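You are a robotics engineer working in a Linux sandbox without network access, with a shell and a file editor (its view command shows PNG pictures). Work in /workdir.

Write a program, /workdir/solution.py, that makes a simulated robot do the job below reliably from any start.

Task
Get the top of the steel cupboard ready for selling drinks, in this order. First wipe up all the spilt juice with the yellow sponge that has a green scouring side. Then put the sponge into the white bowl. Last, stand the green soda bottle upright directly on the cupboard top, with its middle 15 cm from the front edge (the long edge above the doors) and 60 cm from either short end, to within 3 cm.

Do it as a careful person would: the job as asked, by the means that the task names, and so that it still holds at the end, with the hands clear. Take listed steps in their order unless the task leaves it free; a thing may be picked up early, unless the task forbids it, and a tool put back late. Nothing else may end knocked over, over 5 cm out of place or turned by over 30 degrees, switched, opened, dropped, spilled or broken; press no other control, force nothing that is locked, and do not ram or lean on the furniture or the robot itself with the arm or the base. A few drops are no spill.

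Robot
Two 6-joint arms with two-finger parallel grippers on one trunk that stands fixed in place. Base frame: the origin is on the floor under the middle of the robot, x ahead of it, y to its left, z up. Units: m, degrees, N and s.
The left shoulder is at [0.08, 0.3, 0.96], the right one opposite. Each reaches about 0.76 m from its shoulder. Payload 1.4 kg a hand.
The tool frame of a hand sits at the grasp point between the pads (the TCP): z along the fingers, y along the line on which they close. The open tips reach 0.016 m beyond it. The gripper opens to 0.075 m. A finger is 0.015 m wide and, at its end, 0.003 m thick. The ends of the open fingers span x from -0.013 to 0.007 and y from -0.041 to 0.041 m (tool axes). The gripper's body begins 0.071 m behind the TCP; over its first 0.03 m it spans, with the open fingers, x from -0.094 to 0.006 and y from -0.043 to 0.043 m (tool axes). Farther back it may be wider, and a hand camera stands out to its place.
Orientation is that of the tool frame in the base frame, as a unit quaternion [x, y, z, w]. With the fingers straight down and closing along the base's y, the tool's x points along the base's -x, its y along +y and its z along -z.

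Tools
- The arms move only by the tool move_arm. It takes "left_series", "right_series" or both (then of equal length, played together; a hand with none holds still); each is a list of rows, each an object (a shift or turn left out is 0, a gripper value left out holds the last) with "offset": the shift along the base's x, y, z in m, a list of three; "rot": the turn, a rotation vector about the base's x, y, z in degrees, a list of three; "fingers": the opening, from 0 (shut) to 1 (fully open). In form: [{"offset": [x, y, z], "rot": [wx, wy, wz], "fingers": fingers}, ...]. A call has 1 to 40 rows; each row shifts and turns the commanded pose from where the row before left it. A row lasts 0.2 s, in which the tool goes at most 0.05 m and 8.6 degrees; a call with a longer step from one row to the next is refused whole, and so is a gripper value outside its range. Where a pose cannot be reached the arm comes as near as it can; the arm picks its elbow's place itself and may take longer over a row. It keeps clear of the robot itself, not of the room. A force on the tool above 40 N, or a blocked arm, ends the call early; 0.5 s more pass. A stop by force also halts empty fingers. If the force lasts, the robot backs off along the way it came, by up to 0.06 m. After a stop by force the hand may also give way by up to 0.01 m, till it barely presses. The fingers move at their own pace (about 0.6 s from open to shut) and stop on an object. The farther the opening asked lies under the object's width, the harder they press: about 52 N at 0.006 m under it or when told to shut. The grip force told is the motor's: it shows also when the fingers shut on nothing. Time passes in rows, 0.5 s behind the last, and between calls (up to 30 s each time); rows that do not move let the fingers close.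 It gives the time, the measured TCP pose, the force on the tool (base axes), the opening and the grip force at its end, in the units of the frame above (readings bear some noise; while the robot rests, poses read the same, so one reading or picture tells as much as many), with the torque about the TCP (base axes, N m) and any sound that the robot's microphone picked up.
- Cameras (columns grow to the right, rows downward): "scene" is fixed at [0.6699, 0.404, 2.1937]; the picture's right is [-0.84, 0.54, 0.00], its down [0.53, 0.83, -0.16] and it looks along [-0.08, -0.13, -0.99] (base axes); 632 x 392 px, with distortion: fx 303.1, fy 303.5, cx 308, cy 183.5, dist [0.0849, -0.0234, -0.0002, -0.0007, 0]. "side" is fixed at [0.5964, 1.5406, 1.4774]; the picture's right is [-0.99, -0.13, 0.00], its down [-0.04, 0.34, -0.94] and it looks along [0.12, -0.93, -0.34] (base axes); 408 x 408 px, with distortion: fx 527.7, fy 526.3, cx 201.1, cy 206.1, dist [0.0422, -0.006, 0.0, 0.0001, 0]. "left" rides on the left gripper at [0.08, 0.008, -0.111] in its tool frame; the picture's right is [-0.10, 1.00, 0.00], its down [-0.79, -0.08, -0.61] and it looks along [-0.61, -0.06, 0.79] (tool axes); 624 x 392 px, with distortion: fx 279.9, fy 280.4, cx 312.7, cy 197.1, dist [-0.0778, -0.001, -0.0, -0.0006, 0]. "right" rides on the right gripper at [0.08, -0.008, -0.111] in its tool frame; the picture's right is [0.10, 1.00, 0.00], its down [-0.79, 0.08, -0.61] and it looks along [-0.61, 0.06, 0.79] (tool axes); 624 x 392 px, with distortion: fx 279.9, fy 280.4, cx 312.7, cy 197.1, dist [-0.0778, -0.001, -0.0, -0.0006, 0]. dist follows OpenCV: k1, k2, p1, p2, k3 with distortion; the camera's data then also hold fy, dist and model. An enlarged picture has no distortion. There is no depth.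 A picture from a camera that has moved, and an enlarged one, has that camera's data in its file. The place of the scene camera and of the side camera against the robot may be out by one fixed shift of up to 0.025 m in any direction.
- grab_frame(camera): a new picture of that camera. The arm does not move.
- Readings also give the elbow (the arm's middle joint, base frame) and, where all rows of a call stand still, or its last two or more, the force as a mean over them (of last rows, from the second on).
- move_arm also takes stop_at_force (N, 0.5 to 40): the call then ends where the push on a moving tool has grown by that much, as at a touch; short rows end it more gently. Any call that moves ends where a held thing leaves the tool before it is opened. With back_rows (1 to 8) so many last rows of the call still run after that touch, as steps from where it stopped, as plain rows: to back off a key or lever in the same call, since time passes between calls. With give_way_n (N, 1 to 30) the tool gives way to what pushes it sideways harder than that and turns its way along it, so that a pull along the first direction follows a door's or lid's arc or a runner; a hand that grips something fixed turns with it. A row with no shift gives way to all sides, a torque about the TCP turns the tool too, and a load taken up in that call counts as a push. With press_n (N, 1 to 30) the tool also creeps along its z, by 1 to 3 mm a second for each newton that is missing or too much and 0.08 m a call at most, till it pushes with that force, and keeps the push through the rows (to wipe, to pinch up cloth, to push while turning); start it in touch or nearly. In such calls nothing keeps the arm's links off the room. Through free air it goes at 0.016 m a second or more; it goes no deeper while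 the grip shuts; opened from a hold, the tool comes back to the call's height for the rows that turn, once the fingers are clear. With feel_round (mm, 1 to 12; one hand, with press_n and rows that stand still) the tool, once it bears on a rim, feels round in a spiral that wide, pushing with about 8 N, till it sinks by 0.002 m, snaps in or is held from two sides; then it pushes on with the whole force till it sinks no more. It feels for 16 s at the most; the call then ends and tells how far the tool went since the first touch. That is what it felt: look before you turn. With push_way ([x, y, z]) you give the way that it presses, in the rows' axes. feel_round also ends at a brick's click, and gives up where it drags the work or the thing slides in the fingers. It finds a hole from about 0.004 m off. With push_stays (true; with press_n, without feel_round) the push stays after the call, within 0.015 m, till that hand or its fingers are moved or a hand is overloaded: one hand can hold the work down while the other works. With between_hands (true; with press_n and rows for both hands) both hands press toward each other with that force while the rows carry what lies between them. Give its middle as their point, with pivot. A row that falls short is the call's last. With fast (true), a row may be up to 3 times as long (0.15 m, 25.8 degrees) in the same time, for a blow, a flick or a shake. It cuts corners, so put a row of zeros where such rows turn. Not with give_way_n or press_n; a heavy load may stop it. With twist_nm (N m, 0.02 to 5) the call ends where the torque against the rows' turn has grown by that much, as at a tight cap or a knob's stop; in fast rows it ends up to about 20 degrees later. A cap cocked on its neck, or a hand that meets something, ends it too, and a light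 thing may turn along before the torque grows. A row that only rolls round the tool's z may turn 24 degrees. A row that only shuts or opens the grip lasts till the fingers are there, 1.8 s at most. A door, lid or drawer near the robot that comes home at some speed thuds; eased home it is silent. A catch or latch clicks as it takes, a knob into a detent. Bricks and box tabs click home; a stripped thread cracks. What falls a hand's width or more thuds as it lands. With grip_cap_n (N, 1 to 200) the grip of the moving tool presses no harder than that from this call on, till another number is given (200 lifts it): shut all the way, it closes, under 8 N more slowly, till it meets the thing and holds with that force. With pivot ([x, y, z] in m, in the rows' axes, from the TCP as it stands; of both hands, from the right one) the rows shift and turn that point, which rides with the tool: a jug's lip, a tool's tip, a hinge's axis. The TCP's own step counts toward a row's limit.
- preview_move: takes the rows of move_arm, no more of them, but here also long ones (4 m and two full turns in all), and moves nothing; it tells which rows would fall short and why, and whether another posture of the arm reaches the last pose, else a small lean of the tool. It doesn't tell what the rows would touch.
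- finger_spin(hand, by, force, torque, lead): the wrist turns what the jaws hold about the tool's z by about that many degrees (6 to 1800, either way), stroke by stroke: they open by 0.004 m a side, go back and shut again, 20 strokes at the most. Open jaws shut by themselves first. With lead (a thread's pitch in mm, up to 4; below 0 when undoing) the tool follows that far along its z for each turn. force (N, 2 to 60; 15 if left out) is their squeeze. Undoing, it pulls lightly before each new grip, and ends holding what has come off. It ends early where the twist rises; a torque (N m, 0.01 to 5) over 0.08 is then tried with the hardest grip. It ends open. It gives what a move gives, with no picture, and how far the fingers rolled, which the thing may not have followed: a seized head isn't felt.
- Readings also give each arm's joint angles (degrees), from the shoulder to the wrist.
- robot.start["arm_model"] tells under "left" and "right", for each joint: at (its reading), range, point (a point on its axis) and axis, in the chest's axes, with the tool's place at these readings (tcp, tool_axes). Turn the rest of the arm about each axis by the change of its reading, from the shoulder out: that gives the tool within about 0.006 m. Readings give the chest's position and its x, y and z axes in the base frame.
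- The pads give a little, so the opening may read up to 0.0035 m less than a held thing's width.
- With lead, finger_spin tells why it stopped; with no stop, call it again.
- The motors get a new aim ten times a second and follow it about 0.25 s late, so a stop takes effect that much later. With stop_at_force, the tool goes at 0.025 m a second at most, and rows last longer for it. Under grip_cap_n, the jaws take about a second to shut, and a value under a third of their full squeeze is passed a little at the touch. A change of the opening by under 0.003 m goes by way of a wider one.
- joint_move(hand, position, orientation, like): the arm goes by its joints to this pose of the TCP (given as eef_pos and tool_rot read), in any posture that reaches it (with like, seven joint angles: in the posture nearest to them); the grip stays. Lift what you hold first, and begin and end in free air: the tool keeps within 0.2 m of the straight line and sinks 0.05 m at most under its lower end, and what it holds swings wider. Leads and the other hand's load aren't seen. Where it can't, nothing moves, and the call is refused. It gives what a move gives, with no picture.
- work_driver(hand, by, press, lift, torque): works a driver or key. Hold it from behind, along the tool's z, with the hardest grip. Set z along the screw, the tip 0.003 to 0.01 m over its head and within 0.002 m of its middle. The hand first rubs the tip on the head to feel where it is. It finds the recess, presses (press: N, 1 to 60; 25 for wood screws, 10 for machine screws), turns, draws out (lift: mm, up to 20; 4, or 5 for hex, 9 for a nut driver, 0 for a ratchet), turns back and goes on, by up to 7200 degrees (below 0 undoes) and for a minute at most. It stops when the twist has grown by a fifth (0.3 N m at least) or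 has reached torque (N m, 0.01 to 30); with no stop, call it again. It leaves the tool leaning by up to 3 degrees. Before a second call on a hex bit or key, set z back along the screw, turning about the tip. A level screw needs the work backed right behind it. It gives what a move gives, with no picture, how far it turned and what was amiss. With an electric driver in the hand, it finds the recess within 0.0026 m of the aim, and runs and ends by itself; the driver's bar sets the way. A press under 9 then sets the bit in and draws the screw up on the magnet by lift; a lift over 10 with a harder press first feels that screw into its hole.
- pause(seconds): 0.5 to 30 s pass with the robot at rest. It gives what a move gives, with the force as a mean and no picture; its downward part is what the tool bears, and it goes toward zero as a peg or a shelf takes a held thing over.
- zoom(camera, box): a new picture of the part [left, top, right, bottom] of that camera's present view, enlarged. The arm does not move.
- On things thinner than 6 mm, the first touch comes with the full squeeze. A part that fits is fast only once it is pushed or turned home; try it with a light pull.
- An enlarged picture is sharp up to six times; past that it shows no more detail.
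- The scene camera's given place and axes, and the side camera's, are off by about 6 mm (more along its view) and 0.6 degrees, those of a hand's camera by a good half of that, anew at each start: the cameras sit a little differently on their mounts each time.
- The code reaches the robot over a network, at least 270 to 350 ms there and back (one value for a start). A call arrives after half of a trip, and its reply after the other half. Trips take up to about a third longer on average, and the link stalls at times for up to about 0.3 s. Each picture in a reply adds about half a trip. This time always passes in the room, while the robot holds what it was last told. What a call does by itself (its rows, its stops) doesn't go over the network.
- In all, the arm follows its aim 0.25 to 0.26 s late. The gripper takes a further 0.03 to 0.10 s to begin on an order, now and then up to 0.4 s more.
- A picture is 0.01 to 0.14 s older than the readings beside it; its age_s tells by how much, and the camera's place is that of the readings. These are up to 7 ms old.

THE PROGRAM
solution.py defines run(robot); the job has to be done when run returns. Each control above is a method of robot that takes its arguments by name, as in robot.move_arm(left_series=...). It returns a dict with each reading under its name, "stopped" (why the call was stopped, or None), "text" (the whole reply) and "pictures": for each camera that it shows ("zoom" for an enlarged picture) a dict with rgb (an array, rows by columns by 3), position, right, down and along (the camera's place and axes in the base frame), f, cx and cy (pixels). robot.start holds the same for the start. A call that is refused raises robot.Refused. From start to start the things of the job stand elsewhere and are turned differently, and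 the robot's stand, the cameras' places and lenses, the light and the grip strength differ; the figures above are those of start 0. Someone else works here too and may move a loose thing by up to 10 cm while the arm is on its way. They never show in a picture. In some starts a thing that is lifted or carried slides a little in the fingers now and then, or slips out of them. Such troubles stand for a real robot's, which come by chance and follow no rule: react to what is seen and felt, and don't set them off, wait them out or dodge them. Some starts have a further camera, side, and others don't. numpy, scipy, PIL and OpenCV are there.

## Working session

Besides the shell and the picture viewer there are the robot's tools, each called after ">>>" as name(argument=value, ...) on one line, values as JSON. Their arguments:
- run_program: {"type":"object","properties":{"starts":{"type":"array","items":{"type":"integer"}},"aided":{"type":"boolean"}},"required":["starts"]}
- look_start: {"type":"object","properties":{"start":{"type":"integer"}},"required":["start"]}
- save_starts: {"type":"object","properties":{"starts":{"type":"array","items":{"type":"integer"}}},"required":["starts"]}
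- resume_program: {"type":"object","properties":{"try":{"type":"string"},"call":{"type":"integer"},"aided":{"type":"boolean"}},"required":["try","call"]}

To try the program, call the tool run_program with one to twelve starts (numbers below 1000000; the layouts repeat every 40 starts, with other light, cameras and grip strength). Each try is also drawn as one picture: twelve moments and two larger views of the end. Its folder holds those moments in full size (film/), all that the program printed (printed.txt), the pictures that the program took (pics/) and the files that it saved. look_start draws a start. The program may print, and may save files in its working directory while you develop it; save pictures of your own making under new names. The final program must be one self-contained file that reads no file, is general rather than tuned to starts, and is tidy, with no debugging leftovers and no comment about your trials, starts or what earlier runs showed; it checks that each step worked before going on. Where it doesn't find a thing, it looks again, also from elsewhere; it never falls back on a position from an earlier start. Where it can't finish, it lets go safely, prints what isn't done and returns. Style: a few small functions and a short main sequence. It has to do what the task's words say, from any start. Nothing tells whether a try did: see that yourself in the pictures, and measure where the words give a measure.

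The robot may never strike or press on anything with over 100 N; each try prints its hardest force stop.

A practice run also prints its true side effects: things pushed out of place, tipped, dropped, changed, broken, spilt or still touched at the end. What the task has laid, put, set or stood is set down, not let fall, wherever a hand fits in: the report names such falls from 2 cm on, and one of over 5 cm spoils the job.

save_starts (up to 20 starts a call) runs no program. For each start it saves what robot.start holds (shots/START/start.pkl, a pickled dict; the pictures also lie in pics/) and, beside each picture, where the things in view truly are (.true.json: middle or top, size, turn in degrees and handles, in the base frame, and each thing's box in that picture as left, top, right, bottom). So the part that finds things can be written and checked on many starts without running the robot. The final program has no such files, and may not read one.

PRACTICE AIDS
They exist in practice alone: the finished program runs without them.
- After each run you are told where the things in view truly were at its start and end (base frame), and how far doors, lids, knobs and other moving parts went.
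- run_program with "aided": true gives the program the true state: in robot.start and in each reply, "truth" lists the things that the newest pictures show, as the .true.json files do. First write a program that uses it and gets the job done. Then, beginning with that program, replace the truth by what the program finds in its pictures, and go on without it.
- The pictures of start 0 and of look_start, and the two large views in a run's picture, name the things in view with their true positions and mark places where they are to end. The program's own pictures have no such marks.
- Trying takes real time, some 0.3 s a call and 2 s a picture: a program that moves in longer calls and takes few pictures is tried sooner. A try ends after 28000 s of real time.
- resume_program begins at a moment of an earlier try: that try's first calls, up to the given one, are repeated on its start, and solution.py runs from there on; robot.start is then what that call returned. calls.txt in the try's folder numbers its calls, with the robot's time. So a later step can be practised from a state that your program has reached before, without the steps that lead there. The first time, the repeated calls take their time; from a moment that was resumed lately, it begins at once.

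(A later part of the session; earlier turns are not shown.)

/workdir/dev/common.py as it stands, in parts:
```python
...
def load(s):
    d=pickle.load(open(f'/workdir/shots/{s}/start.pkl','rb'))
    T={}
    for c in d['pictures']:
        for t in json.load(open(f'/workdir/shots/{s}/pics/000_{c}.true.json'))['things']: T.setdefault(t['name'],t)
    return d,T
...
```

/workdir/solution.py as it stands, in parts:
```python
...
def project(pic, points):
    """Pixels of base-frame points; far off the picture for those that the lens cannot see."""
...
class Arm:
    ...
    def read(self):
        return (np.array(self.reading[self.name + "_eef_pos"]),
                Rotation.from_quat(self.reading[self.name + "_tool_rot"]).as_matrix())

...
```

>>> run_program(starts=[73,60,76,77,78,79,22,24,30,31], aided=true)

```text
start 73: the program ran to its end; ended at 195 s after 95 calls; force stops 0; side effects: none; picture: runs/041_start73/film.png
truly, at the start (base frame, m): sponge middle [0.589, 0.235, 0.916]; cereal bowl middle [0.763, 0.151, 0.934], turned 158.0 degrees; soda bottle middle [0.57, -0.2, 1.02], turned 0.0 degrees; steel cupboard top top [0.742, 0.05, 0.9], turned -90.0 degrees; plastic plate middle [0.57, -0.2, 0.906], turned 0.0 degrees; dish cloth middle [0.651, 0.469, 0.901]; lid middle [0.57, -0.2, 1.132], turned 0.0 degrees; urn heat dial middle [0.75, -0.27, 0.951], turned to 180.0 degrees (shut 180.0, open 0.0); urn tap lever middle [0.703, -0.33, 1.073], turned to 0.0 degrees (shut 0.0, open 60.0); left steel cupboard sliding door middle [0.492, 0.316, 0.528], slid to 0.0 (shut 0.0, open 0.44); right steel cupboard sliding door middle [0.514, -0.216, 0.528], slid to 0.0 (shut 0.0, open 0.44)
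truly, at the end (base frame, m): sponge middle [0.76, 0.153, 0.941]; cereal bowl middle [0.761, 0.151, 0.934], turned 161.0 degrees; soda bottle middle [0.592, 0.041, 1.016], turned 19.0 degrees; steel cupboard top top [0.742, 0.05, 0.9], turned -90.0 degrees; plastic plate middle [0.562, -0.203, 0.906], turned 2.0 degrees; dish cloth middle [0.651, 0.469, 0.901]; urn tap lever middle [0.703, -0.33, 1.073], turned to 0.0 degrees (shut 0.0, open 60.0); lid middle [0.592, 0.041, 1.128], turned 19.0 degrees; urn heat dial middle [0.75, -0.27, 0.951], turned to 180.0 degrees (shut 180.0, open 0.0)
truly, parts that move: urn heat dial turns from 180 (shut) to 0 (open) degrees: 180 at the start, 180 to 180 on the way, 180 at the end; urn tap lever turns from 0 (shut) to 60 (open) degrees: 0 at the start, 0 to 0 on the way, 0 at the end; left steel cupboard sliding door slides from 0 (shut) to 440 (open) mm: 0 at the start, 0 to 0 on the way, 0 at the end; right steel cupboard sliding door slides from 0 (shut) to 440 (open) mm: 0 at the start, 0 to 0 on the way, 0 at the end; lunch box clip turns from 0 (shut) to 95 (open) degrees: 0 at the start, 0 to 0 on the way, 0 at the end; lunch box lid turns from 0 (shut) to 105 (open) degrees: -0 at the start, -0 to -0 on the way, -0 at the end
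Trying again: the bottle has slipped
The job is done.

start 60: the program ran to its end; ended at 351 s after 176 calls; force stops 0; side effects: none; picture: runs/041_start60/film.png
truly, at the start (base frame, m): sponge middle [0.6, 0.185, 0.916]; cereal bowl middle [0.76, 0.17, 0.934], turned 19.0 degrees; soda bottle middle [0.57, -0.15, 1.02], turned 0.0 degrees; steel cupboard top top [0.742, 0.1, 0.9], turned -90.0 degrees; plastic plate middle [0.57, -0.15, 0.906], turned 0.0 degrees; dish cloth middle [0.651, 0.519, 0.901]; lid middle [0.57, -0.15, 1.132], turned 0.0 degrees; urn tap lever middle [0.703, -0.28, 1.073], turned to 0.0 degrees (shut 0.0, open 60.0); urn heat dial middle [0.75, -0.22, 0.951], turned to 180.0 degrees (shut 180.0, open 0.0); left steel cupboard sliding door middle [0.492, 0.366, 0.528], slid to 0.0 (shut 0.0, open 0.44); right steel cupboard sliding door middle [0.514, -0.166, 0.528], slid to 0.0 (shut 0.0, open 0.44)
truly, at the end (base frame, m): sponge middle [0.76, 0.171, 0.941]; cereal bowl middle [0.76, 0.17, 0.934], turned 19.0 degrees; soda bottle middle [0.592, 0.098, 1.016], turned 21.0 degrees; steel cupboard top top [0.742, 0.1, 0.9], turned -90.0 degrees; plastic plate middle [0.57, -0.15, 0.906], turned 0.0 degrees; lid middle [0.592, 0.098, 1.128], turned 21.0 degrees; urn tap lever middle [0.703, -0.28, 1.073], turned to 0.0 degrees (shut 0.0, open 60.0); dish cloth middle [0.651, 0.519, 0.901]; urn heat dial middle [0.75, -0.22, 0.951], turned to 180.0 degrees (shut 180.0, open 0.0)
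truly, parts that move: urn tap lever turns from 0 (shut) to 60 (open) degrees: 0 at the start, 0 to 0 on the way, 0 at the end; urn heat dial turns from 180 (shut) to 0 (open) degrees: 180 at the start, 180 to 180 on the way, 180 at the end; left steel cupboard sliding door slides from 0 (shut) to 440 (open) mm: 0 at the start, 0 to 0 on the way, 0 at the end; right steel cupboard sliding door slides from 0 (shut) to 440 (open) mm: 0 at the start, 0 to 0 on the way, 0 at the end; lunch box clip turns from 0 (shut) to 95 (open) degrees: 0 at the start, 0 to 0 on the way, 0 at the end; lunch box lid turns from 0 (shut) to 105 (open) degrees: -0 at the start, -0 to -0 on the way, -0 at the end
Trying again: the thing is not where it was
Trying again: the left arm stopped: stopped in row 1 (left hand): the held thing left the tool; the commanded pose is now the measured one
The job is done.

start 76: the program ran to its end; ended at 166 s after 85 calls; force stops 0; side effects: none; picture: runs/041_start76/film.png
truly, at the start (base frame, m): sponge middle [0.62, 0.297, 0.916]; cereal bowl middle [0.773, 0.233, 0.934], turned -93.0 degrees; soda bottle middle [0.57, -0.15, 1.02], turned 0.0 degrees; steel cupboard top top [0.742, 0.1, 0.9], turned -90.0 degrees; plastic plate middle [0.57, -0.15, 0.906], turned 0.0 degrees; dish cloth middle [0.651, 0.519, 0.901]; lid middle [0.57, -0.15, 1.132], turned 0.0 degrees; urn tap lever middle [0.703, -0.28, 1.073], turned to 0.0 degrees (shut 0.0, open 60.0); urn heat dial middle [0.75, -0.22, 0.951], turned to 180.0 degrees (shut 180.0, open 0.0); left steel cupboard sliding door middle [0.492, 0.366, 0.528], slid to 0.0 (shut 0.0, open 0.44); right steel cupboard sliding door middle [0.514, -0.166, 0.528],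 slid to 0.0 (shut 0.0, open 0.44)
truly, at the end (base frame, m): sponge middle [0.771, 0.232, 0.941]; cereal bowl middle [0.773, 0.233, 0.934], turned -93.0 degrees; soda bottle middle [0.594, 0.092, 1.016], turned 20.0 degrees; steel cupboard top top [0.742, 0.1, 0.9], turned -90.0 degrees; plastic plate middle [0.57, -0.15, 0.906], turned 0.0 degrees; urn tap lever middle [0.703, -0.28, 1.073], turned to 0.0 degrees (shut 0.0, open 60.0); lid middle [0.594, 0.092, 1.128], turned 20.0 degrees; dish cloth middle [0.651, 0.519, 0.901]; urn heat dial middle [0.75, -0.22, 0.951], turned to 180.0 degrees (shut 180.0, open 0.0)
truly, parts that move: urn tap lever turns from 0 (shut) to 60 (open) degrees: 0 at the start, 0 to 0 on the way, 0 at the end; urn heat dial turns from 180 (shut) to 0 (open) degrees: 180 at the start, 180 to 180 on the way, 180 at the end; left steel cupboard sliding door slides from 0 (shut) to 440 (open) mm: 0 at the start, 0 to 0 on the way, 0 at the end; right steel cupboard sliding door slides from 0 (shut) to 440 (open) mm: 0 at the start, 0 to 0 on the way, 0 at the end; lunch box clip turns from 0 (shut) to 95 (open) degrees: 0 at the start, 0 to 0 on the way, 0 at the end; lunch box lid turns from 0 (shut) to 105 (open) degrees: -0 at the start, -0 to -0 on the way, -0 at the end; spray bottle trigger turns from 0 (shut) to 20 (open) degrees: -0 at the start, -0 to -0 on the way, -0 at the end
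The job is done.

start 77: the program ran to its end; ended at 193 s after 91 calls; force stops 0; side effects: none; picture: runs/041_start77/film.png
truly, at the start (base frame, m): sponge middle [0.644, 0.278, 0.916]; cereal bowl middle [0.79, 0.211, 0.934], turned -89.0 degrees; soda bottle middle [0.57, -0.15, 1.02], turned 0.0 degrees; steel cupboard top top [0.742, 0.1, 0.9], turned -90.0 degrees; plastic plate middle [0.57, -0.15, 0.906], turned 0.0 degrees; dish cloth middle [0.651, 0.519, 0.901]; lid middle [0.57, -0.15, 1.132], turned 0.0 degrees; urn tap lever middle [0.703, -0.28, 1.073], turned to 0.0 degrees (shut 0.0, open 60.0); urn heat dial middle [0.75, -0.22, 0.951], turned to 180.0 degrees (shut 180.0, open 0.0); left steel cupboard sliding door middle [0.492, 0.366, 0.528], slid to 0.0 (shut 0.0, open 0.44); right steel cupboard sliding door middle [0.514, -0.166, 0.528], slid to 0.0 (shut 0.0, open 0.44)
truly, at the end (base frame, m): sponge middle [0.769, 0.211, 0.948]; cereal bowl middle [0.789, 0.211, 0.934], turned -87.0 degrees; soda bottle middle [0.596, 0.1, 1.016], turned 22.0 degrees; steel cupboard top top [0.742, 0.1, 0.9], turned -90.0 degrees; plastic plate middle [0.57, -0.15, 0.906], turned 0.0 degrees; lid middle [0.596, 0.1, 1.128], turned 22.0 degrees; urn tap lever middle [0.703, -0.28, 1.073], turned to 0.0 degrees (shut 0.0, open 60.0); dish cloth middle [0.651, 0.519, 0.901]
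truly, parts that move: urn tap lever turns from 0 (shut) to 60 (open) degrees: 0 at the start, 0 to 0 on the way, 0 at the end; urn heat dial turns from 180 (shut) to 0 (open) degrees: 180 at the start, 180 to 180 on the way, 180 at the end; left steel cupboard sliding door slides from 0 (shut) to 440 (open) mm: 0 at the start, 0 to 0 on the way, 0 at the end; right steel cupboard sliding door slides from 0 (shut) to 440 (open) mm: 0 at the start, 0 to 0 on the way, 0 at the end; lunch box clip turns from 0 (shut) to 95 (open) degrees: 0 at the start, 0 to 0 on the way, 0 at the end; lunch box lid turns from 0 (shut) to 105 (open) degrees: -0 at the start, -0 to -0 on the way, -0 at the end
The job is done.

start 78: the program ran to its end; ended at 178 s after 87 calls; force stops 0; side effects: none; picture: runs/041_start78/film.png
truly, at the start (base frame, m): sponge middle [0.537, 0.318, 0.916]; cereal bowl middle [0.781, 0.305, 0.934], turned -85.0 degrees; soda bottle middle [0.57, -0.1, 1.02], turned 0.0 degrees; steel cupboard top top [0.742, 0.15, 0.9], turned -90.0 degrees; plastic plate middle [0.57, -0.1, 0.906], turned 0.0 degrees; lid middle [0.57, -0.1, 1.132], turned 0.0 degrees; urn tap lever middle [0.703, -0.23, 1.073], turned to 0.0 degrees (shut 0.0, open 60.0); urn heat dial middle [0.75, -0.17, 0.951], turned to 180.0 degrees (shut 180.0, open 0.0); dish cloth middle [0.651, 0.569, 0.901]; right steel cupboard sliding door middle [0.514, -0.116, 0.528], slid to 0.0 (shut 0.0, open 0.44)
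truly, at the end (base frame, m): sponge middle [0.779, 0.305, 0.94]; cereal bowl middle [0.78, 0.305, 0.934], turned -86.0 degrees; soda bottle middle [0.597, 0.149, 1.016], turned 22.0 degrees; steel cupboard top top [0.742, 0.15, 0.9], turned -90.0 degrees; lid middle [0.597, 0.149, 1.128], turned 22.0 degrees; plastic plate middle [0.57, -0.1, 0.906], turned 0.0 degrees; urn tap lever middle [0.703, -0.23, 1.073], turned to 0.0 degrees (shut 0.0, open 60.0); dish cloth middle [0.651, 0.569, 0.901]
truly, parts that move: urn tap lever turns from 0 (shut) to 60 (open) degrees: 0 at the start, 0 to 0 on the way, 0 at the end; urn heat dial turns from 180 (shut) to 0 (open) degrees: 180 at the start, 180 to 180 on the way, 180 at the end; right steel cupboard sliding door slides from 0 (shut) to 440 (open) mm: 0 at the start, 0 to 0 on the way, 0 at the end; lunch box clip turns from 0 (shut) to 95 (open) degrees: 0 at the start, 0 to 0 on the way, 0 at the end; lunch box lid turns from 0 (shut) to 105 (open) degrees: -0 at the start, -0 to -0 on the way, -0 at the end; left steel cupboard sliding door slides from 0 (shut) to 440 (open) mm: 0 at the start, 0 to 0 on the way, 0 at the end; spray bottle trigger turns from 0 (shut) to 20 (open) degrees: -0 at the start, -0 to -0 on the way, -0 at the end
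The job is done.

start 79: the program ran to its end; ended at 252 s after 128 calls; force stops 0; side effects: none; picture: runs/041_start79/film.png
truly, at the start (base frame, m): sponge middle [0.567, 0.263, 0.916]; cereal bowl middle [0.764, 0.254, 0.934], turned 123.0 degrees; soda bottle middle [0.57, -0.15, 1.02], turned 0.0 degrees; steel cupboard top top [0.742, 0.1, 0.9], turned -90.0 degrees; plastic plate middle [0.57, -0.15, 0.906], turned 0.0 degrees; dish cloth middle [0.651, 0.519, 0.901]; lid middle [0.57, -0.15, 1.132], turned 0.0 degrees; urn tap lever middle [0.703, -0.28, 1.073], turned to 0.0 degrees (shut 0.0, open 60.0); urn heat dial middle [0.75, -0.22, 0.951], turned to 180.0 degrees (shut 180.0, open 0.0); left steel cupboard sliding door middle [0.492, 0.366, 0.528], slid to 0.0 (shut 0.0, open 0.44); right steel cupboard sliding door middle [0.514, -0.166, 0.528], slid to 0.0 (shut 0.0, open 0.44)
truly, at the end (base frame, m): sponge middle [0.759, 0.253, 0.941]; cereal bowl middle [0.762, 0.254, 0.934], turned 124.0 degrees; soda bottle middle [0.57, -0.15, 1.02], turned 0.0 degrees; steel cupboard top top [0.742, 0.1, 0.9], turned -90.0 degrees; lid middle [0.57, -0.15, 1.132], turned 0.0 degrees; plastic plate middle [0.57, -0.15, 0.906], turned 0.0 degrees; urn tap lever middle [0.703, -0.28, 1.073], turned to 0.0 degrees (shut 0.0, open 60.0); dish cloth middle [0.651, 0.519, 0.901]; urn heat dial middle [0.75, -0.22, 0.951], turned to 180.0 degrees (shut 180.0, open 0.0)
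truly, parts that move: urn tap lever turns from 0 (shut) to 60 (open) degrees: 0 at the start, 0 to 0 on the way, 0 at the end; urn heat dial turns from 180 (shut) to 0 (open) degrees: 180 at the start, 180 to 180 on the way, 180 at the end; left steel cupboard sliding door slides from 0 (shut) to 440 (open) mm: 0 at the start, 0 to 0 on the way, 0 at the end; right steel cupboard sliding door slides from 0 (shut) to 440 (open) mm: 0 at the start, 0 to 0 on the way, 0 at the end; lunch box clip turns from 0 (shut) to 95 (open) degrees: 0 at the start, 0 to 0 on the way, 0 at the end; lunch box lid turns from 0 (shut) to 105 (open) degrees: -0 at the start, -0 to -0 on the way, -0 at the end; spray bottle trigger turns from 0 (shut) to 20 (open) degrees: -0 at the start, -0 to -0 on the way, -0 at the end
Trying again: the thing is not where it was
Trying again: the thing is not where it was
Trying again: the thing is not where it was
Trying again: the thing is not where it was
Trying again: the thing is not where it was
Trying again: the thing is not where it was
Trying again: the thing is not where it was
Not done: putting the sponge into the bowl; standing the bottle at its place (it did not work in several attempts).

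start 22: the program ran to its end; ended at 167 s after 82 calls; force stops 0; side effects: none; picture: runs/041_start22/film.png
truly, at the start (base frame, m): sponge middle [0.548, 0.261, 0.916]; cereal bowl middle [0.766, -0.015, 0.934], turned -107.0 degrees; soda bottle middle [0.57, -0.2, 1.02], turned 0.0 degrees; steel cupboard top top [0.742, 0.05, 0.9], turned -90.0 degrees; plastic plate middle [0.57, -0.2, 0.906], turned 0.0 degrees; dish cloth middle [0.651, 0.469, 0.901]; lid middle [0.57, -0.2, 1.132], turned 0.0 degrees; urn tap lever middle [0.703, -0.33, 1.073], turned to 0.0 degrees (shut 0.0, open 60.0); urn heat dial middle [0.75, -0.27, 0.951], turned to 180.0 degrees (shut 180.0, open 0.0); left steel cupboard sliding door middle [0.492, 0.316, 0.528], slid to 0.0 (shut 0.0, open 0.44); right steel cupboard sliding door middle [0.514, -0.216, 0.528], slid to 0.0 (shut 0.0, open 0.44)
truly, at the end (base frame, m): sponge middle [0.755, -0.009, 0.943]; cereal bowl middle [0.765, -0.014, 0.934], turned -107.0 degrees; soda bottle middle [0.589, 0.055, 1.016], turned 20.0 degrees; steel cupboard top top [0.742, 0.05, 0.9], turned -90.0 degrees; plastic plate middle [0.57, -0.2, 0.906], turned 0.0 degrees; dish cloth middle [0.651, 0.469, 0.901]; urn tap lever middle [0.703, -0.33, 1.073], turned to 0.0 degrees (shut 0.0, open 60.0); lid middle [0.589, 0.055, 1.128], turned 20.0 degrees; urn heat dial middle [0.75, -0.27, 0.951], turned to 180.0 degrees (shut 180.0, open 0.0)
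truly, parts that move: urn tap lever turns from 0 (shut) to 60 (open) degrees: 0 at the start, 0 to 0 on the way, 0 at the end; urn heat dial turns from 180 (shut) to 0 (open) degrees: 180 at the start, 180 to 180 on the way, 180 at the end; left steel cupboard sliding door slides from 0 (shut) to 440 (open) mm: 0 at the start, 0 to 0 on the way, 0 at the end; right steel cupboard sliding door slides from 0 (shut) to 440 (open) mm: 0 at the start, 0 to 0 on the way, 0 at the end; lunch box clip turns from 0 (shut) to 95 (open) degrees: 0 at the start, 0 to 0 on the way, 0 at the end; lunch box lid turns from 0 (shut) to 105 (open) degrees: -0 at the start, -0 to -0 on the way, -0 at the end
The job is done.

start 24: the program ran to its end; ended at 178 s after 87 calls; force stops 0; side effects: none; picture: runs/041_start24/film.png
truly, at the start (base frame, m): sponge middle [0.572, 0.205, 0.916]; cereal bowl middle [0.815, 0.15, 0.934], turned -24.0 degrees; soda bottle middle [0.62, -0.2, 1.02], turned 0.0 degrees; steel cupboard top top [0.792, 0.05, 0.9], turned -90.0 degrees; plastic plate middle [0.62, -0.2, 0.906], turned 0.0 degrees; dish cloth middle [0.701, 0.469, 0.901]; lid middle [0.62, -0.2, 1.132], turned 0.0 degrees; left steel cupboard sliding door middle [0.542, 0.316, 0.528], slid to 0.0 (shut 0.0, open 0.44); right steel cupboard sliding door middle [0.564, -0.216, 0.528], slid to 0.0 (shut 0.0, open 0.44); urn tap lever middle [0.753, -0.33, 1.073], turned to 0.0 degrees (shut 0.0, open 60.0); urn heat dial middle [0.8, -0.27, 0.951], turned to 180.0 degrees (shut 180.0, open 0.0)
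truly, at the end (base frame, m): sponge middle [0.808, 0.151, 0.941]; cereal bowl middle [0.814, 0.15, 0.934], turned -22.0 degrees; soda bottle middle [0.649, 0.046, 1.016], turned 19.0 degrees; steel cupboard top top [0.792, 0.05, 0.9], turned -90.0 degrees; plastic plate middle [0.62, -0.2, 0.906], turned 0.0 degrees; dish cloth middle [0.701, 0.469, 0.901]; urn tap lever middle [0.753, -0.33, 1.073], turned to 0.0 degrees (shut 0.0, open 60.0)
truly, parts that move: left steel cupboard sliding door slides from 0 (shut) to 440 (open) mm: 0 at the start, 0 to 0 on the way, 0 at the end; right steel cupboard sliding door slides from 0 (shut) to 440 (open) mm: 0 at the start, 0 to 0 on the way, 0 at the end; urn tap lever turns from 0 (shut) to 60 (open) degrees: 0 at the start, 0 to 0 on the way, 0 at the end; urn heat dial turns from 180 (shut) to 0 (open) degrees: 180 at the start, 180 to 180 on the way, 180 at the end; lunch box clip turns from 0 (shut) to 95 (open) degrees: 0 at the start, 0 to 0 on the way, 0 at the end; lunch box lid turns from 0 (shut) to 105 (open) degrees: -0 at the start, -0 to -0 on the way, -0 at the end
The job is done.

start 30: the program ran to its end; ended at 183 s after 85 calls; force stops 0; side effects: none; picture: runs/041_start30/film.png
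truly, at the start (base frame, m): sponge middle [0.546, 0.155, 0.916]; cereal bowl middle [0.8, 0.205, 0.934], turned 82.0 degrees; soda bottle middle [0.62, -0.2, 1.02], turned 0.0 degrees; steel cupboard top top [0.792, 0.05, 0.9], turned -90.0 degrees; plastic plate middle [0.62, -0.2, 0.906], turned 0.0 degrees; dish cloth middle [0.701, 0.469, 0.901]; lid middle [0.62, -0.2, 1.132], turned 0.0 degrees; left steel cupboard sliding door middle [0.542, 0.316, 0.528], slid to 0.0 (shut 0.0, open 0.44); right steel cupboard sliding door middle [0.564, -0.216, 0.528], slid to 0.0 (shut 0.0, open 0.44); urn tap lever middle [0.753, -0.33, 1.073], turned to 0.0 degrees (shut 0.0, open 60.0); urn heat dial middle [0.8, -0.27, 0.951], turned to 180.0 degrees (shut 180.0, open 0.0)
truly, at the end (base frame, m): sponge middle [0.799, 0.206, 0.94]; cereal bowl middle [0.8, 0.205, 0.934], turned 82.0 degrees; soda bottle middle [0.647, 0.041, 1.016], turned 18.0 degrees; steel cupboard top top [0.792, 0.05, 0.9], turned -90.0 degrees; plastic plate middle [0.62, -0.2, 0.906], turned 0.0 degrees; dish cloth middle [0.701, 0.469, 0.901]; urn tap lever middle [0.753, -0.33, 1.073], turned to 0.0 degrees (shut 0.0, open 60.0)
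truly, parts that move: left steel cupboard sliding door slides from 0 (shut) to 440 (open) mm: 0 at the start, 0 to 0 on the way, 0 at the end; right steel cupboard sliding door slides from 0 (shut) to 440 (open) mm: 0 at the start, 0 to 0 on the way, 0 at the end; urn tap lever turns from 0 (shut) to 60 (open) degrees: 0 at the start, 0 to 0 on the way, 0 at the end; urn heat dial turns from 180 (shut) to 0 (open) degrees: 180 at the start, 180 to 180 on the way, 180 at the end; lunch box clip turns from 0 (shut) to 95 (open) degrees: 0 at the start, 0 to 0 on the way, 0 at the end; lunch box lid turns from 0 (shut) to 105 (open) degrees: -0 at the start, -0 to -0 on the way, -0 at the end; spray bottle trigger turns from 0 (shut) to 20 (open) degrees: -0 at the start, -0 to -0 on the way, -0 at the end
The job is done.

start 31: the program ran to its end; ended at 212 s after 97 calls; force stops 0; side effects: none; picture: runs/041_start31/film.png
truly, at the start (base frame, m): sponge middle [0.662, 0.281, 0.916]; cereal bowl middle [0.825, 0.195, 0.934], turned -103.0 degrees; soda bottle middle [0.62, -0.15, 1.02], turned 0.0 degrees; steel cupboard top top [0.792, 0.1, 0.9], turned -90.0 degrees; plastic plate middle [0.62, -0.15, 0.906], turned 0.0 degrees; lid middle [0.62, -0.15, 1.132], turned 0.0 degrees; dish cloth middle [0.701, 0.519, 0.901]; left steel cupboard sliding door middle [0.542, 0.366, 0.528], slid to 0.0 (shut 0.0, open 0.44); urn tap lever middle [0.753, -0.28, 1.073], turned to 0.0 degrees (shut 0.0, open 60.0); right steel cupboard sliding door middle [0.564, -0.166, 0.528], slid to 0.0 (shut 0.0, open 0.44); urn heat dial middle [0.8, -0.22, 0.951], turned to 180.0 degrees (shut 180.0, open 0.0)
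truly, at the end (base frame, m): sponge middle [0.818, 0.196, 0.941]; cereal bowl middle [0.822, 0.195, 0.934], turned -98.0 degrees; soda bottle middle [0.646, 0.098, 1.016], turned 26.0 degrees; steel cupboard top top [0.792, 0.1, 0.9], turned -90.0 degrees; plastic plate middle [0.62, -0.15, 0.906], turned 0.0 degrees; lid middle [0.646, 0.098, 1.128], turned 26.0 degrees; dish cloth middle [0.701, 0.519, 0.901]; urn tap lever middle [0.753, -0.28, 1.073], turned to 0.0 degrees (shut 0.0, open 60.0)
truly, parts that move: left steel cupboard sliding door slides from 0 (shut) to 440 (open) mm: 0 at the start, 0 to 0 on the way, 0 at the end; urn tap lever turns from 0 (shut) to 60 (open) degrees: 0 at the start, 0 to 0 on the way, 0 at the end; right steel cupboard sliding door slides from 0 (shut) to 440 (open) mm: 0 at the start, 0 to 0 on the way, 0 at the end; urn heat dial turns from 180 (shut) to 0 (open) degrees: 180 at the start, 180 to 180 on the way, 180 at the end; lunch box clip turns from 0 (shut) to 95 (open) degrees: 0 at the start, 0 to 0 on the way, 0 at the end; lunch box lid turns from 0 (shut) to 105 (open) degrees: -0 at the start, -0 to -0 on the way, -0 at the end
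The job is done.
```

```bash
cd /workdir/dev; python3 sum.py 041; echo; sed -n '/MARK laid/,$p' ../runs/041_start79/out.txt | sed 's/| soda.*//' | grep -vE '^(bowl score|found bowl|in bowl)' | cut -c1-130 | head -50
```

```text
041:22 p46 W0 h39 p41 (18,64) (11,43) B257 s0 s0 s0 s0 s0 t2 B6
041:24 p46 W0 h39 p39 (8,51) (5,41) B249 s0 s0 s0 s0 s0 t1 B5
041:30 p45 W0 h24 p49 (2,59) (1,40) B251 s0 s0 s0 s0 s0 t1 B12
041:31 p43 W0 h39 p42 (6,57) (4,41) B253 s0 s0 s0 s0 s0 t1 B79 t2 B5
041:60 TURN p39 W0 h24 p22 [the thing is not where] p40 h24 [the held thing left th] p39 p48 h24 p49 (3,62) (1,41) B249 s0 s0 s0 s0 s0 t1 B4
041:73 p45 W0 h24 p49 (1,57) (2,41) B249 s29 s49 [the bottle has slipped] B253 s34 s34 s34 s34 s34 s34 t3 B3
041:76 p45 W0 h24 p45 (2,55) (2,41) B249 s0 s0 s0 s0 s0 t1 B4
041:77 TURN p40 W0 h24 p50 (17,62) (20,49) B255 s0 s0 s0 s0 s0 t3 B5
041:78 p50 W0 h24 p51 (1,57) (1,40) B249 s0 s0 s0 s0 s0 t1 B9
041:79 p46 W0 h24 p52 (4,56) (4,41) [the thing is not where] [the thing is not where] [the thing is not where] [the thing is not where] [the thing is not where] [the thing is not where] [the thing is not where] Not done: putting the sponge into the bowl; standing the bot

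MARK laid t 76.3 call 38 sponge [0.518, 0.288, 0.916] yaw 177 
  move left rows 6 load 0.0 at [0.4737 0.2914 0.9679] err [1.  0.6 2.9] dq [ 0.  -0.1 -0.3  0.2 -0.1  0.1] w 0.0746
  move left rows 2 load 0.0 at [0.4713 0.2902 0.9634] err [-1.4 -0.6 -1.6] dq [-0.1 -0.1  0.4 -0.1 -0.   0. ] w 0.0746
fit [ 2.3  0.4  0.8 -2.7 -0.4 -0.3] n 24 med 0.46
  aligned [-16.8   4.   -1.3] [0.6 0.4 1.1]
  move left rows 26 load 0.0 at [0.4854 0.2906 0.9163] err [-1.4  0.1 -4.7] dq [-0.1  0.1  0.   0.9 -0.4  0. ] w 0.0746
  move left rows 2 load 0.0 at [0.4862 0.2911 0.9182] err [-0.6  0.6 -2.8] dq [ 0.2  0.1 -0.   0.4  0.4  0. ] w 0.0746
MARK before grip t 87.4 call 43 sponge [0.518, 0.288, 0.916] yaw 177 
pinched 0.0515
  move left rows 6 load 0.0 at [0.4892 0.291  0.958 ] err [ 1.9 -0.4  2.7] dq [-0.   0.2 -0.3 -0.6 -0.  -0.2] w 0.0487
MARK lifted t 92.7 call 45 sponge [0.52, 0.288, 0.95] yaw 177 
  move left rows 9 load 0.0 at [0.49   0.291  1.0305] err [0.7 0.  2.5] dq [-0.  -0.  -0.1 -0.4 -0.   0. ] w 0.0487
  move left rows 15 load 0.0 at [0.636  0.2601 1.0251] err [ 1.  -2.  -0.9] dq [-0.2  0.3 -0.  -0.6  0.1  0.1] w 0.0487
track -1 -1 width 56
bowl [0.7567 0.252 ]
  move left rows 14 load 0.0 at [0.735  0.257  1.0268] err [0.2 1.4 0.8] dq [ 0.1 -0.  -0.  -0.   0.1  0.2] w 0.0487
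track 1 -2 width 56
bowl [0.7527 0.208 ]
  move left rows 4 load 0.0 at [0.7286 0.2099 1.0219] err [-0.4 -1.3 -4.1] dq [-0.1  0.2  0.4 -0.3  0.  -0.2] w 0.0487
track 0 4 width 57
bowl [0.7547 0.252 ]
  move left rows 19 load 0.0 at [0.7317 0.2544 0.9667] err [0.9 0.8 0.7] dq [ 0.   0.1  0.  -0.5 -0.2 -0.1] w 0.0487
MARK in bowl t 111.0 call 53 sponge [0.761, 0.251, 0.956] yaw 174 
MARK released t 115.2 call 56 sponge [0.759, 0.254, 0.941] yaw 176 
  move left rows 10 load 0.0 at [0.7015 0.2545 1.0235] err [ 0.6 -1.2 -2.5] dq [-0.1  0.3  0.1 -0.4 -0.  -0.1] w 0.0748
  move left rows 22 load 0.0 at [0.3282 0.3502 1.0289] err [-1.8  0.2 -1.1] dq [ 0.1 -0.4  0.6 -0.1  0.  -0.1] w 0.0748
found sponge Sponge(place=array([0.7572, 0.2675]), heading=174.0938491821289)
  move left rows 23 load 0.0 at [0.7031 0.2698 0.9985] err [ 2.9 -0.3  3.5] dq [-0.   0.4 -1.1 -0.2  0.   0.1] w 0.0748
Trying again: the thing is not where it was
  move left rows 2 load 0.0 at [0.7031 0.2691 0.9964] err [ 1.  -0.7 -2.1] dq [-0.1  0.3 -0.1 -0.2 -0.2 -0.1] w 0.0748
  move left rows 15 load 0.0 at [0.6243 0.2751 1.0352] err [ 1.1  1.5 -3.3] dq [ 0.2  0.3  0.2 -0.3  0.  -0.1] w 0.0748
  move left rows 15 load 0.0 at [0.3285 0.3477 1.0292] err [-1.5 -2.3 -0.8] dq [-0.5 -0.5  0.5 -0.1 -0.3 -0.5] w 0.0748
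found sponge Sponge(place=array([0.7572, 0.2675]), heading=174.2894058227539)
  move left rows 23 load 0.0 at [0.7036 0.2689 0.9981] err [ 3.3 -1.2  3.1] dq [-0.1 -0.1  0.2 -1.2 -0.1 -0.1] w 0.0748
Trying again: the thing is not where it was
  move left rows 2 load 0.0 at [0.7036 0.2688 0.9982] err [ 0.  -0.1  0.1] dq [-0.   0.  -0.1  0.1 -0.  -0. ] w 0.0748
  move left rows 15 load 0.0 at [0.6241 0.2726 1.0356] err [ 0.4 -0.2 -2.5] dq [ 0.   0.3 -0.  -0.   0.1 -0.1] w 0.0748
  move left rows 15 load 0.0 at [0.3287 0.3491 1.0289] err [-1.3 -0.9 -1.1] dq [-0.3 -0.5  0.7 -0.3 -0.3 -0.2] w 0.0748
found sponge Sponge(place=array([0.7573, 0.2674]), heading=174.2894058227539)
  move left rows 23 load 0.0 at [0.7041 0.2677 0.9915] err [ 3.7 -2.4 -3.5] dq [-0.3  0.6  0.  -1.1 -0.3 -0.4] w 0.0748
Trying again: the thing is not where it was
  move left rows 2 load 0.0 at [0.704  0.2678 0.9912] err [-0.1  0.1 -0.3] dq [ 0.   0.4 -0.7  0.5  0.   0. ] w 0.0748
  move left rows 15 load 0.0 at [0.6244 0.2712 1.0278] err [ 0.2 -0.5 -3.7] dq [-0.   0.3  0.1  0.   0.1  0.2] w 0.0748
  move left rows 15 load 0.0 at [0.3287 0.3483 1.0278] err [-1.3 -1.7 -2.2] dq [-0.3 -0.6  0.9 -0.5 -0.1 -0.3] w 0.0748
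found sponge Sponge(place=array([0.7571, 0.2675]), heading=174.2894058227539)
  move left rows 23 load 0.0 at [0.7031 0.2673 0.9979] err [ 2.9 -2.8  2.9] dq [-0.3  0.1 -0.2 -0.8 -0.3 -0.3] w 0.0748
Trying again: the thing is not where it was
  move left rows 2 load 0.0 at [0.7028 0.267  0.997 ] err [-0.3 -0.3 -0.9] dq [-0.1 -0.4  1.  -0.6 -0.2 -0.1] w 0.0748
  move left rows 15 load 0.0 at [0.6234 0.2712 1.035 ] err [ 0.2 -0.2 -2.9] dq [ 0.  -0.   0.7 -0.7  0.2  0.1] w 0.0748
  move left rows 15 load 0.0 at [0.3288 0.3481 1.0297] err [-1.2 -1.9 -0.3] dq [-0.5 -0.5  0.5 -0.2 -0.5 -0.4] w 0.0748
```

```bash
cd /workdir/dev; sed 's/| soda.*//' ../runs/041_start60/out.txt | grep -vE '^(bowl score|found bowl|in bowl|  move)' | cut -c1-130 | head -90
```

```text
MARK start t 0.0 call 0 sponge [0.6, 0.185, 0.916] yaw 78 
found cupboard top Top(front=np.float64(0.43248290421166596), middle=np.float64(0.09300000000000076))
found juice (array([0.589 , 0.0605]), 1204)
found sponge Sponge(place=array([0.5875, 0.1772]), heading=76.50426483154297)
fit [-13.5   0.9 -20.1   0.7   3.2  -2.4] n 24 med 0.33
  aligned [ -1.4   4.7 -11.3] [1.8 3.3 1.5]
turn -65.0 from 19.39472663457338 to [0.5885 0.177 ]
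fit [-4.   7.4  4.1  2.8  1.3 -0.9] n 24 med 0.46
  aligned [-1.6  4.3 -6.6] [0.4 3.6 4.3]
found sponge Sponge(place=array([0.5824, 0.1601]), heading=20.556045532226562)
fit [-13.    3.1 -16.3   2.6   4.7  -2.1] n 24 med 0.29
  aligned [ 0.5 -0.2 -7.1] [-0.9  3.5  4.6]
fit [ 0.2 -2.8 -0.1 -0.   0.1 -0.4] n 24 med 0.36
  aligned [ 0.7 -1.9 -6.9] [-0.6  3.6  4.8]
fit [ 0.2  0.4 -1.4  0.1  0.2  0.1] n 24 med 0.35
  aligned [ 1.7 -2.2 -7.9] [-0.8  3.8  4.9]
MARK before grip t 54.5 call 28 sponge [0.595, 0.168, 0.916] yaw 21 
pinched 0.0392
MARK lifted t 61.6 call 30 sponge [0.597, 0.167, 0.949] yaw 21 
track -6 -7 width 49
track 0 0 width 48
MARK pressing t 74.3 call 38 sponge [0.621, 0.144, 0.918] yaw 157 
MARK stroke t 78.5 call 39 sponge [0.571, 0.031, 0.917] yaw 157 
MARK stroke t 80.6 call 40 sponge [0.596, 0.012, 0.917] yaw 157 
MARK stroke t 84.5 call 41 sponge [0.638, 0.095, 0.918] yaw 156 
MARK stroke t 86.6 call 42 sponge [0.614, 0.117, 0.918] yaw 156 
left over 0
hold Hold(pitch=84, back=0.024, height=0.021)
!! {'stopped': None, 't': 99.0, 'left hand out of reach, approached as far as the arm can': "row 1 (row 1: the arm can't take that
MARK laid t 99.0 call 50 sponge [0.522, 0.285, 0.916] yaw 179 
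fit [-2.4  0.7 -2.  -3.9  0.8 -0.4] n 24 med 0.24
  aligned [-5.9  6.1 -8.6] [1.7 4.5 1.9]
fit [ 0.4  2.1  1.2 -0.3  0.  -0.2] n 24 med 0.37
  aligned [-5.4  9.6 -7.2] [2.  4.5 1.7]
MARK before grip t 114.8 call 58 sponge [0.522, 0.285, 0.916] yaw 179 
pinched 0.0219
fit [-2.8 30.5  0.3  0.3 -0.   1.4] n 24 med 0.34
Trying again: the thing is not where it was
found sponge Sponge(place=array([0.5119, 0.2446]), heading=176.8201675415039)
fit [-12.9  -0.3 -19.9   0.6   4.1  -2. ] n 24 med 0.28
  aligned [ 0.8  3.5 -8.4] [1.4 4.1 1.5]
fit [ 0.4 -0.5  0.1  0.6  0.4  0. ] n 24 med 0.3
  aligned [ 2.5  1.1 -6.9] [1.1 4.6 1.9]
MARK before grip t 154.1 call 78 sponge [0.524, 0.251, 0.916] yaw 177 
pinched 0.0397
MARK lifted t 159.9 call 80 sponge [0.529, 0.25, 0.95] yaw 178 
hold Hold(pitch=84, back=0.024, height=0.021)
MARK laid t 165.7 call 84 sponge [0.516, 0.28, 0.916] yaw 178 
fit [-1.5  7.2 -0.  -0.5 -0.3  1.3] n 24 med 0.28
  aligned [ 0.1  6.4 -7.8] [0.3 4.3 0.8]
fit [ 0.1  0.3 -0.2 -0.1  0.1 -0.2] n 24 med 0.29
  aligned [ 0.6  7.5 -7.6] [0.6 4.4 0.8]
MARK before grip t 187.0 call 96 sponge [0.515, 0.281, 0.916] yaw 177 
!! {'stopped': 'stopped in row 1 (left hand): the held thing left the tool; the commanded pose is now the measured one', 't': 192.
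Trying again: the left arm stopped: stopped in row 1 (left hand): the held thing left the tool; the commanded pose is now the meas
found sponge Sponge(place=array([0.5108, 0.2978]), heading=171.02737426757812)
fit [-13.9  -4.  -18.1  -0.5   3.9  -2.4] n 24 med 0.18
  aligned [ 0.2  3.8 -8.3] [2.5 3.8 0.7]
fit [ 0.5 -1.8 -1.2  0.   0.2 -0.1] n 24 med 0.27
  aligned [ 1.4  2.1 -8.9] [2.6 4.  0.7]
MARK before grip t 218.6 call 112 sponge [0.523, 0.305, 0.916] yaw 172 
pinched 0.0387
fit [-2.6 -1.9  0.9  0.2  0.1  0.3] n 24 med 0.29
  aligned [-1.1 -1.3 -7.7] [2.2 4.1 0.7]
fit [ 0.1 -0.1 -0.1 -0.3 -0.1  0.1] n 24 med 0.33
  aligned [-1.3 -0.8 -8. ] [2.3 4.  0.4]
MARK before grip t 232.4 call 120 sponge [0.525, 0.306, 0.916] yaw 171 
pinched 0.0483
MARK lifted t 238.1 call 122 sponge [0.526, 0.307, 0.946] yaw 171 
hold Hold(pitch=84, back=0.024, height=0.021)
MARK laid t 243.4 call 126 sponge [0.513, 0.297, 0.916] yaw 177 
fit [ 2.8 -1.3 -1.   1.1  0.4  0.6] n 24 med 0.21
  aligned [ 2.8 -7.4 -7.8] [1.1 4.4 0.9]
fit [ 0.3 -2.1 -0.  -0.1 -0.  -0.2] n 24 med 0.28
  aligned [ 3.1 -8.7 -7.8] [1.3 4.4 1. ]
MARK before grip t 254.2 call 131 sponge [0.513, 0.297, 0.916] yaw 177 
pinched 0.0486
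MARK lifted t 259.8 call 133 sponge [0.514, 0.297, 0.949] yaw 177 
track -4 9 width 51
track 0 0 width 51
bowl [0.7485 0.163 ]
track 1 -1 width 53
bowl [0.7485 0.163 ]
MARK in bowl t 278.4 call 141 sponge [0.763, 0.171, 0.962] yaw 169 
MARK released t 283.1 call 144 sponge [0.76, 0.171, 0.941] yaw 169 
found bottle [ 0.5565 -0.155 ]
bottle off [ -21. -248.]
fit [-10.6  -4.9   7.5  -4.2   0.2   0.2] n 26 med 0.47
  aligned [-10.    2.   12.3] [ 0.8  1.3 -3.9]
fit [-5.9 -0.5 -2.   0.3  1.1  0.7] n 26 med 0.43
```

```bash
cd /workdir/dev; grep -E '^(bowl|found bowl|in bowl)' ../runs/041_start79/out.txt | head -24 | tr '\n' ';'; echo; grep -h 'out of reach' ../runs/04[01]_*/out.txt ../runs/03[89]_*/out.txt | cut -c1-260 | sort | uniq -c | head; cat > b1.py <<'EOF'
import pickle,sys,numpy as np,cv2
src=open('/workdir/solution.py').read(); S={}; exec(src,S); globals().update(S)
L=pickle.load(open(f'/workdir/runs/041_start79/log.pkl','rb'))
pics=[e for e in L if e[0]=='pic' and e[4]=='scene']
tiles=[]
c=np.array([0.755,0.252])
for e in pics:
    if e[3]['t']>100 and len(tiles)<8:
        pic=list(e[1]['pictures'].values())[0]
        x,y=np.meshgrid(c[0]+np.arange(-.16,.16,.001),c[1]+np.arange(-.16,.16,.001),indexing='ij')
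        uv=project(pic,np.dstack([x,y,x*0+0.968])).astype(np.float32)
        tiles.append(cv2.remap(pic['rgb'],uv[...,0],uv[...,1],cv2.INTER_CUBIC))
cv2.imwrite('b1.png',np.vstack([np.hstack(tiles[i:i+4]) for i in range(0,8,4)])[...,::-1])
EOF
python3 b1.py
```

```text
bowl score 0.73;bowl score 0.68;found bowl [0.7587 0.254 ];bowl score 0.68;bowl score 0.73;found bowl [0.7587 0.254 ];bowl score 0.73;bowl score 0.66;bowl [0.7567 0.252 ];bowl score 0.5;bowl [0.7527 0.208 ];bowl score 0.45;bowl [0.7547 0.252 ];bowl score 0.67;found bowl [0.7527 0.208 ];in bowl 0.00596 0.001084;bowl score 0.67;bowl score 0.67;found bowl [0.7527 0.208 ];in bowl 0.00592 0.001084;bowl score 0.67;bowl score 0.67;found bowl [0.7527 0.208 ];in bowl 0.005912 0.001084;
      1 !! {'stopped': None, 't': 78.9, 'left hand out of reach, approached as far as the arm can': "row 1 (row 1: the arm can't take that pose from this posture; short by 0.0 m and 3.0 degrees)", "left joints allow a turn about the tool's z of": [120.0, -120.0]} spon
      1 !! {'stopped': None, 't': 99.0, 'left hand out of reach, approached as far as the arm can': "row 1 (row 1: the arm can't take that pose from this posture; short by 0.0 m and 3.0 degrees)", "left joints allow a turn about the tool's z of": [120.0, -110.0]} spon
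```

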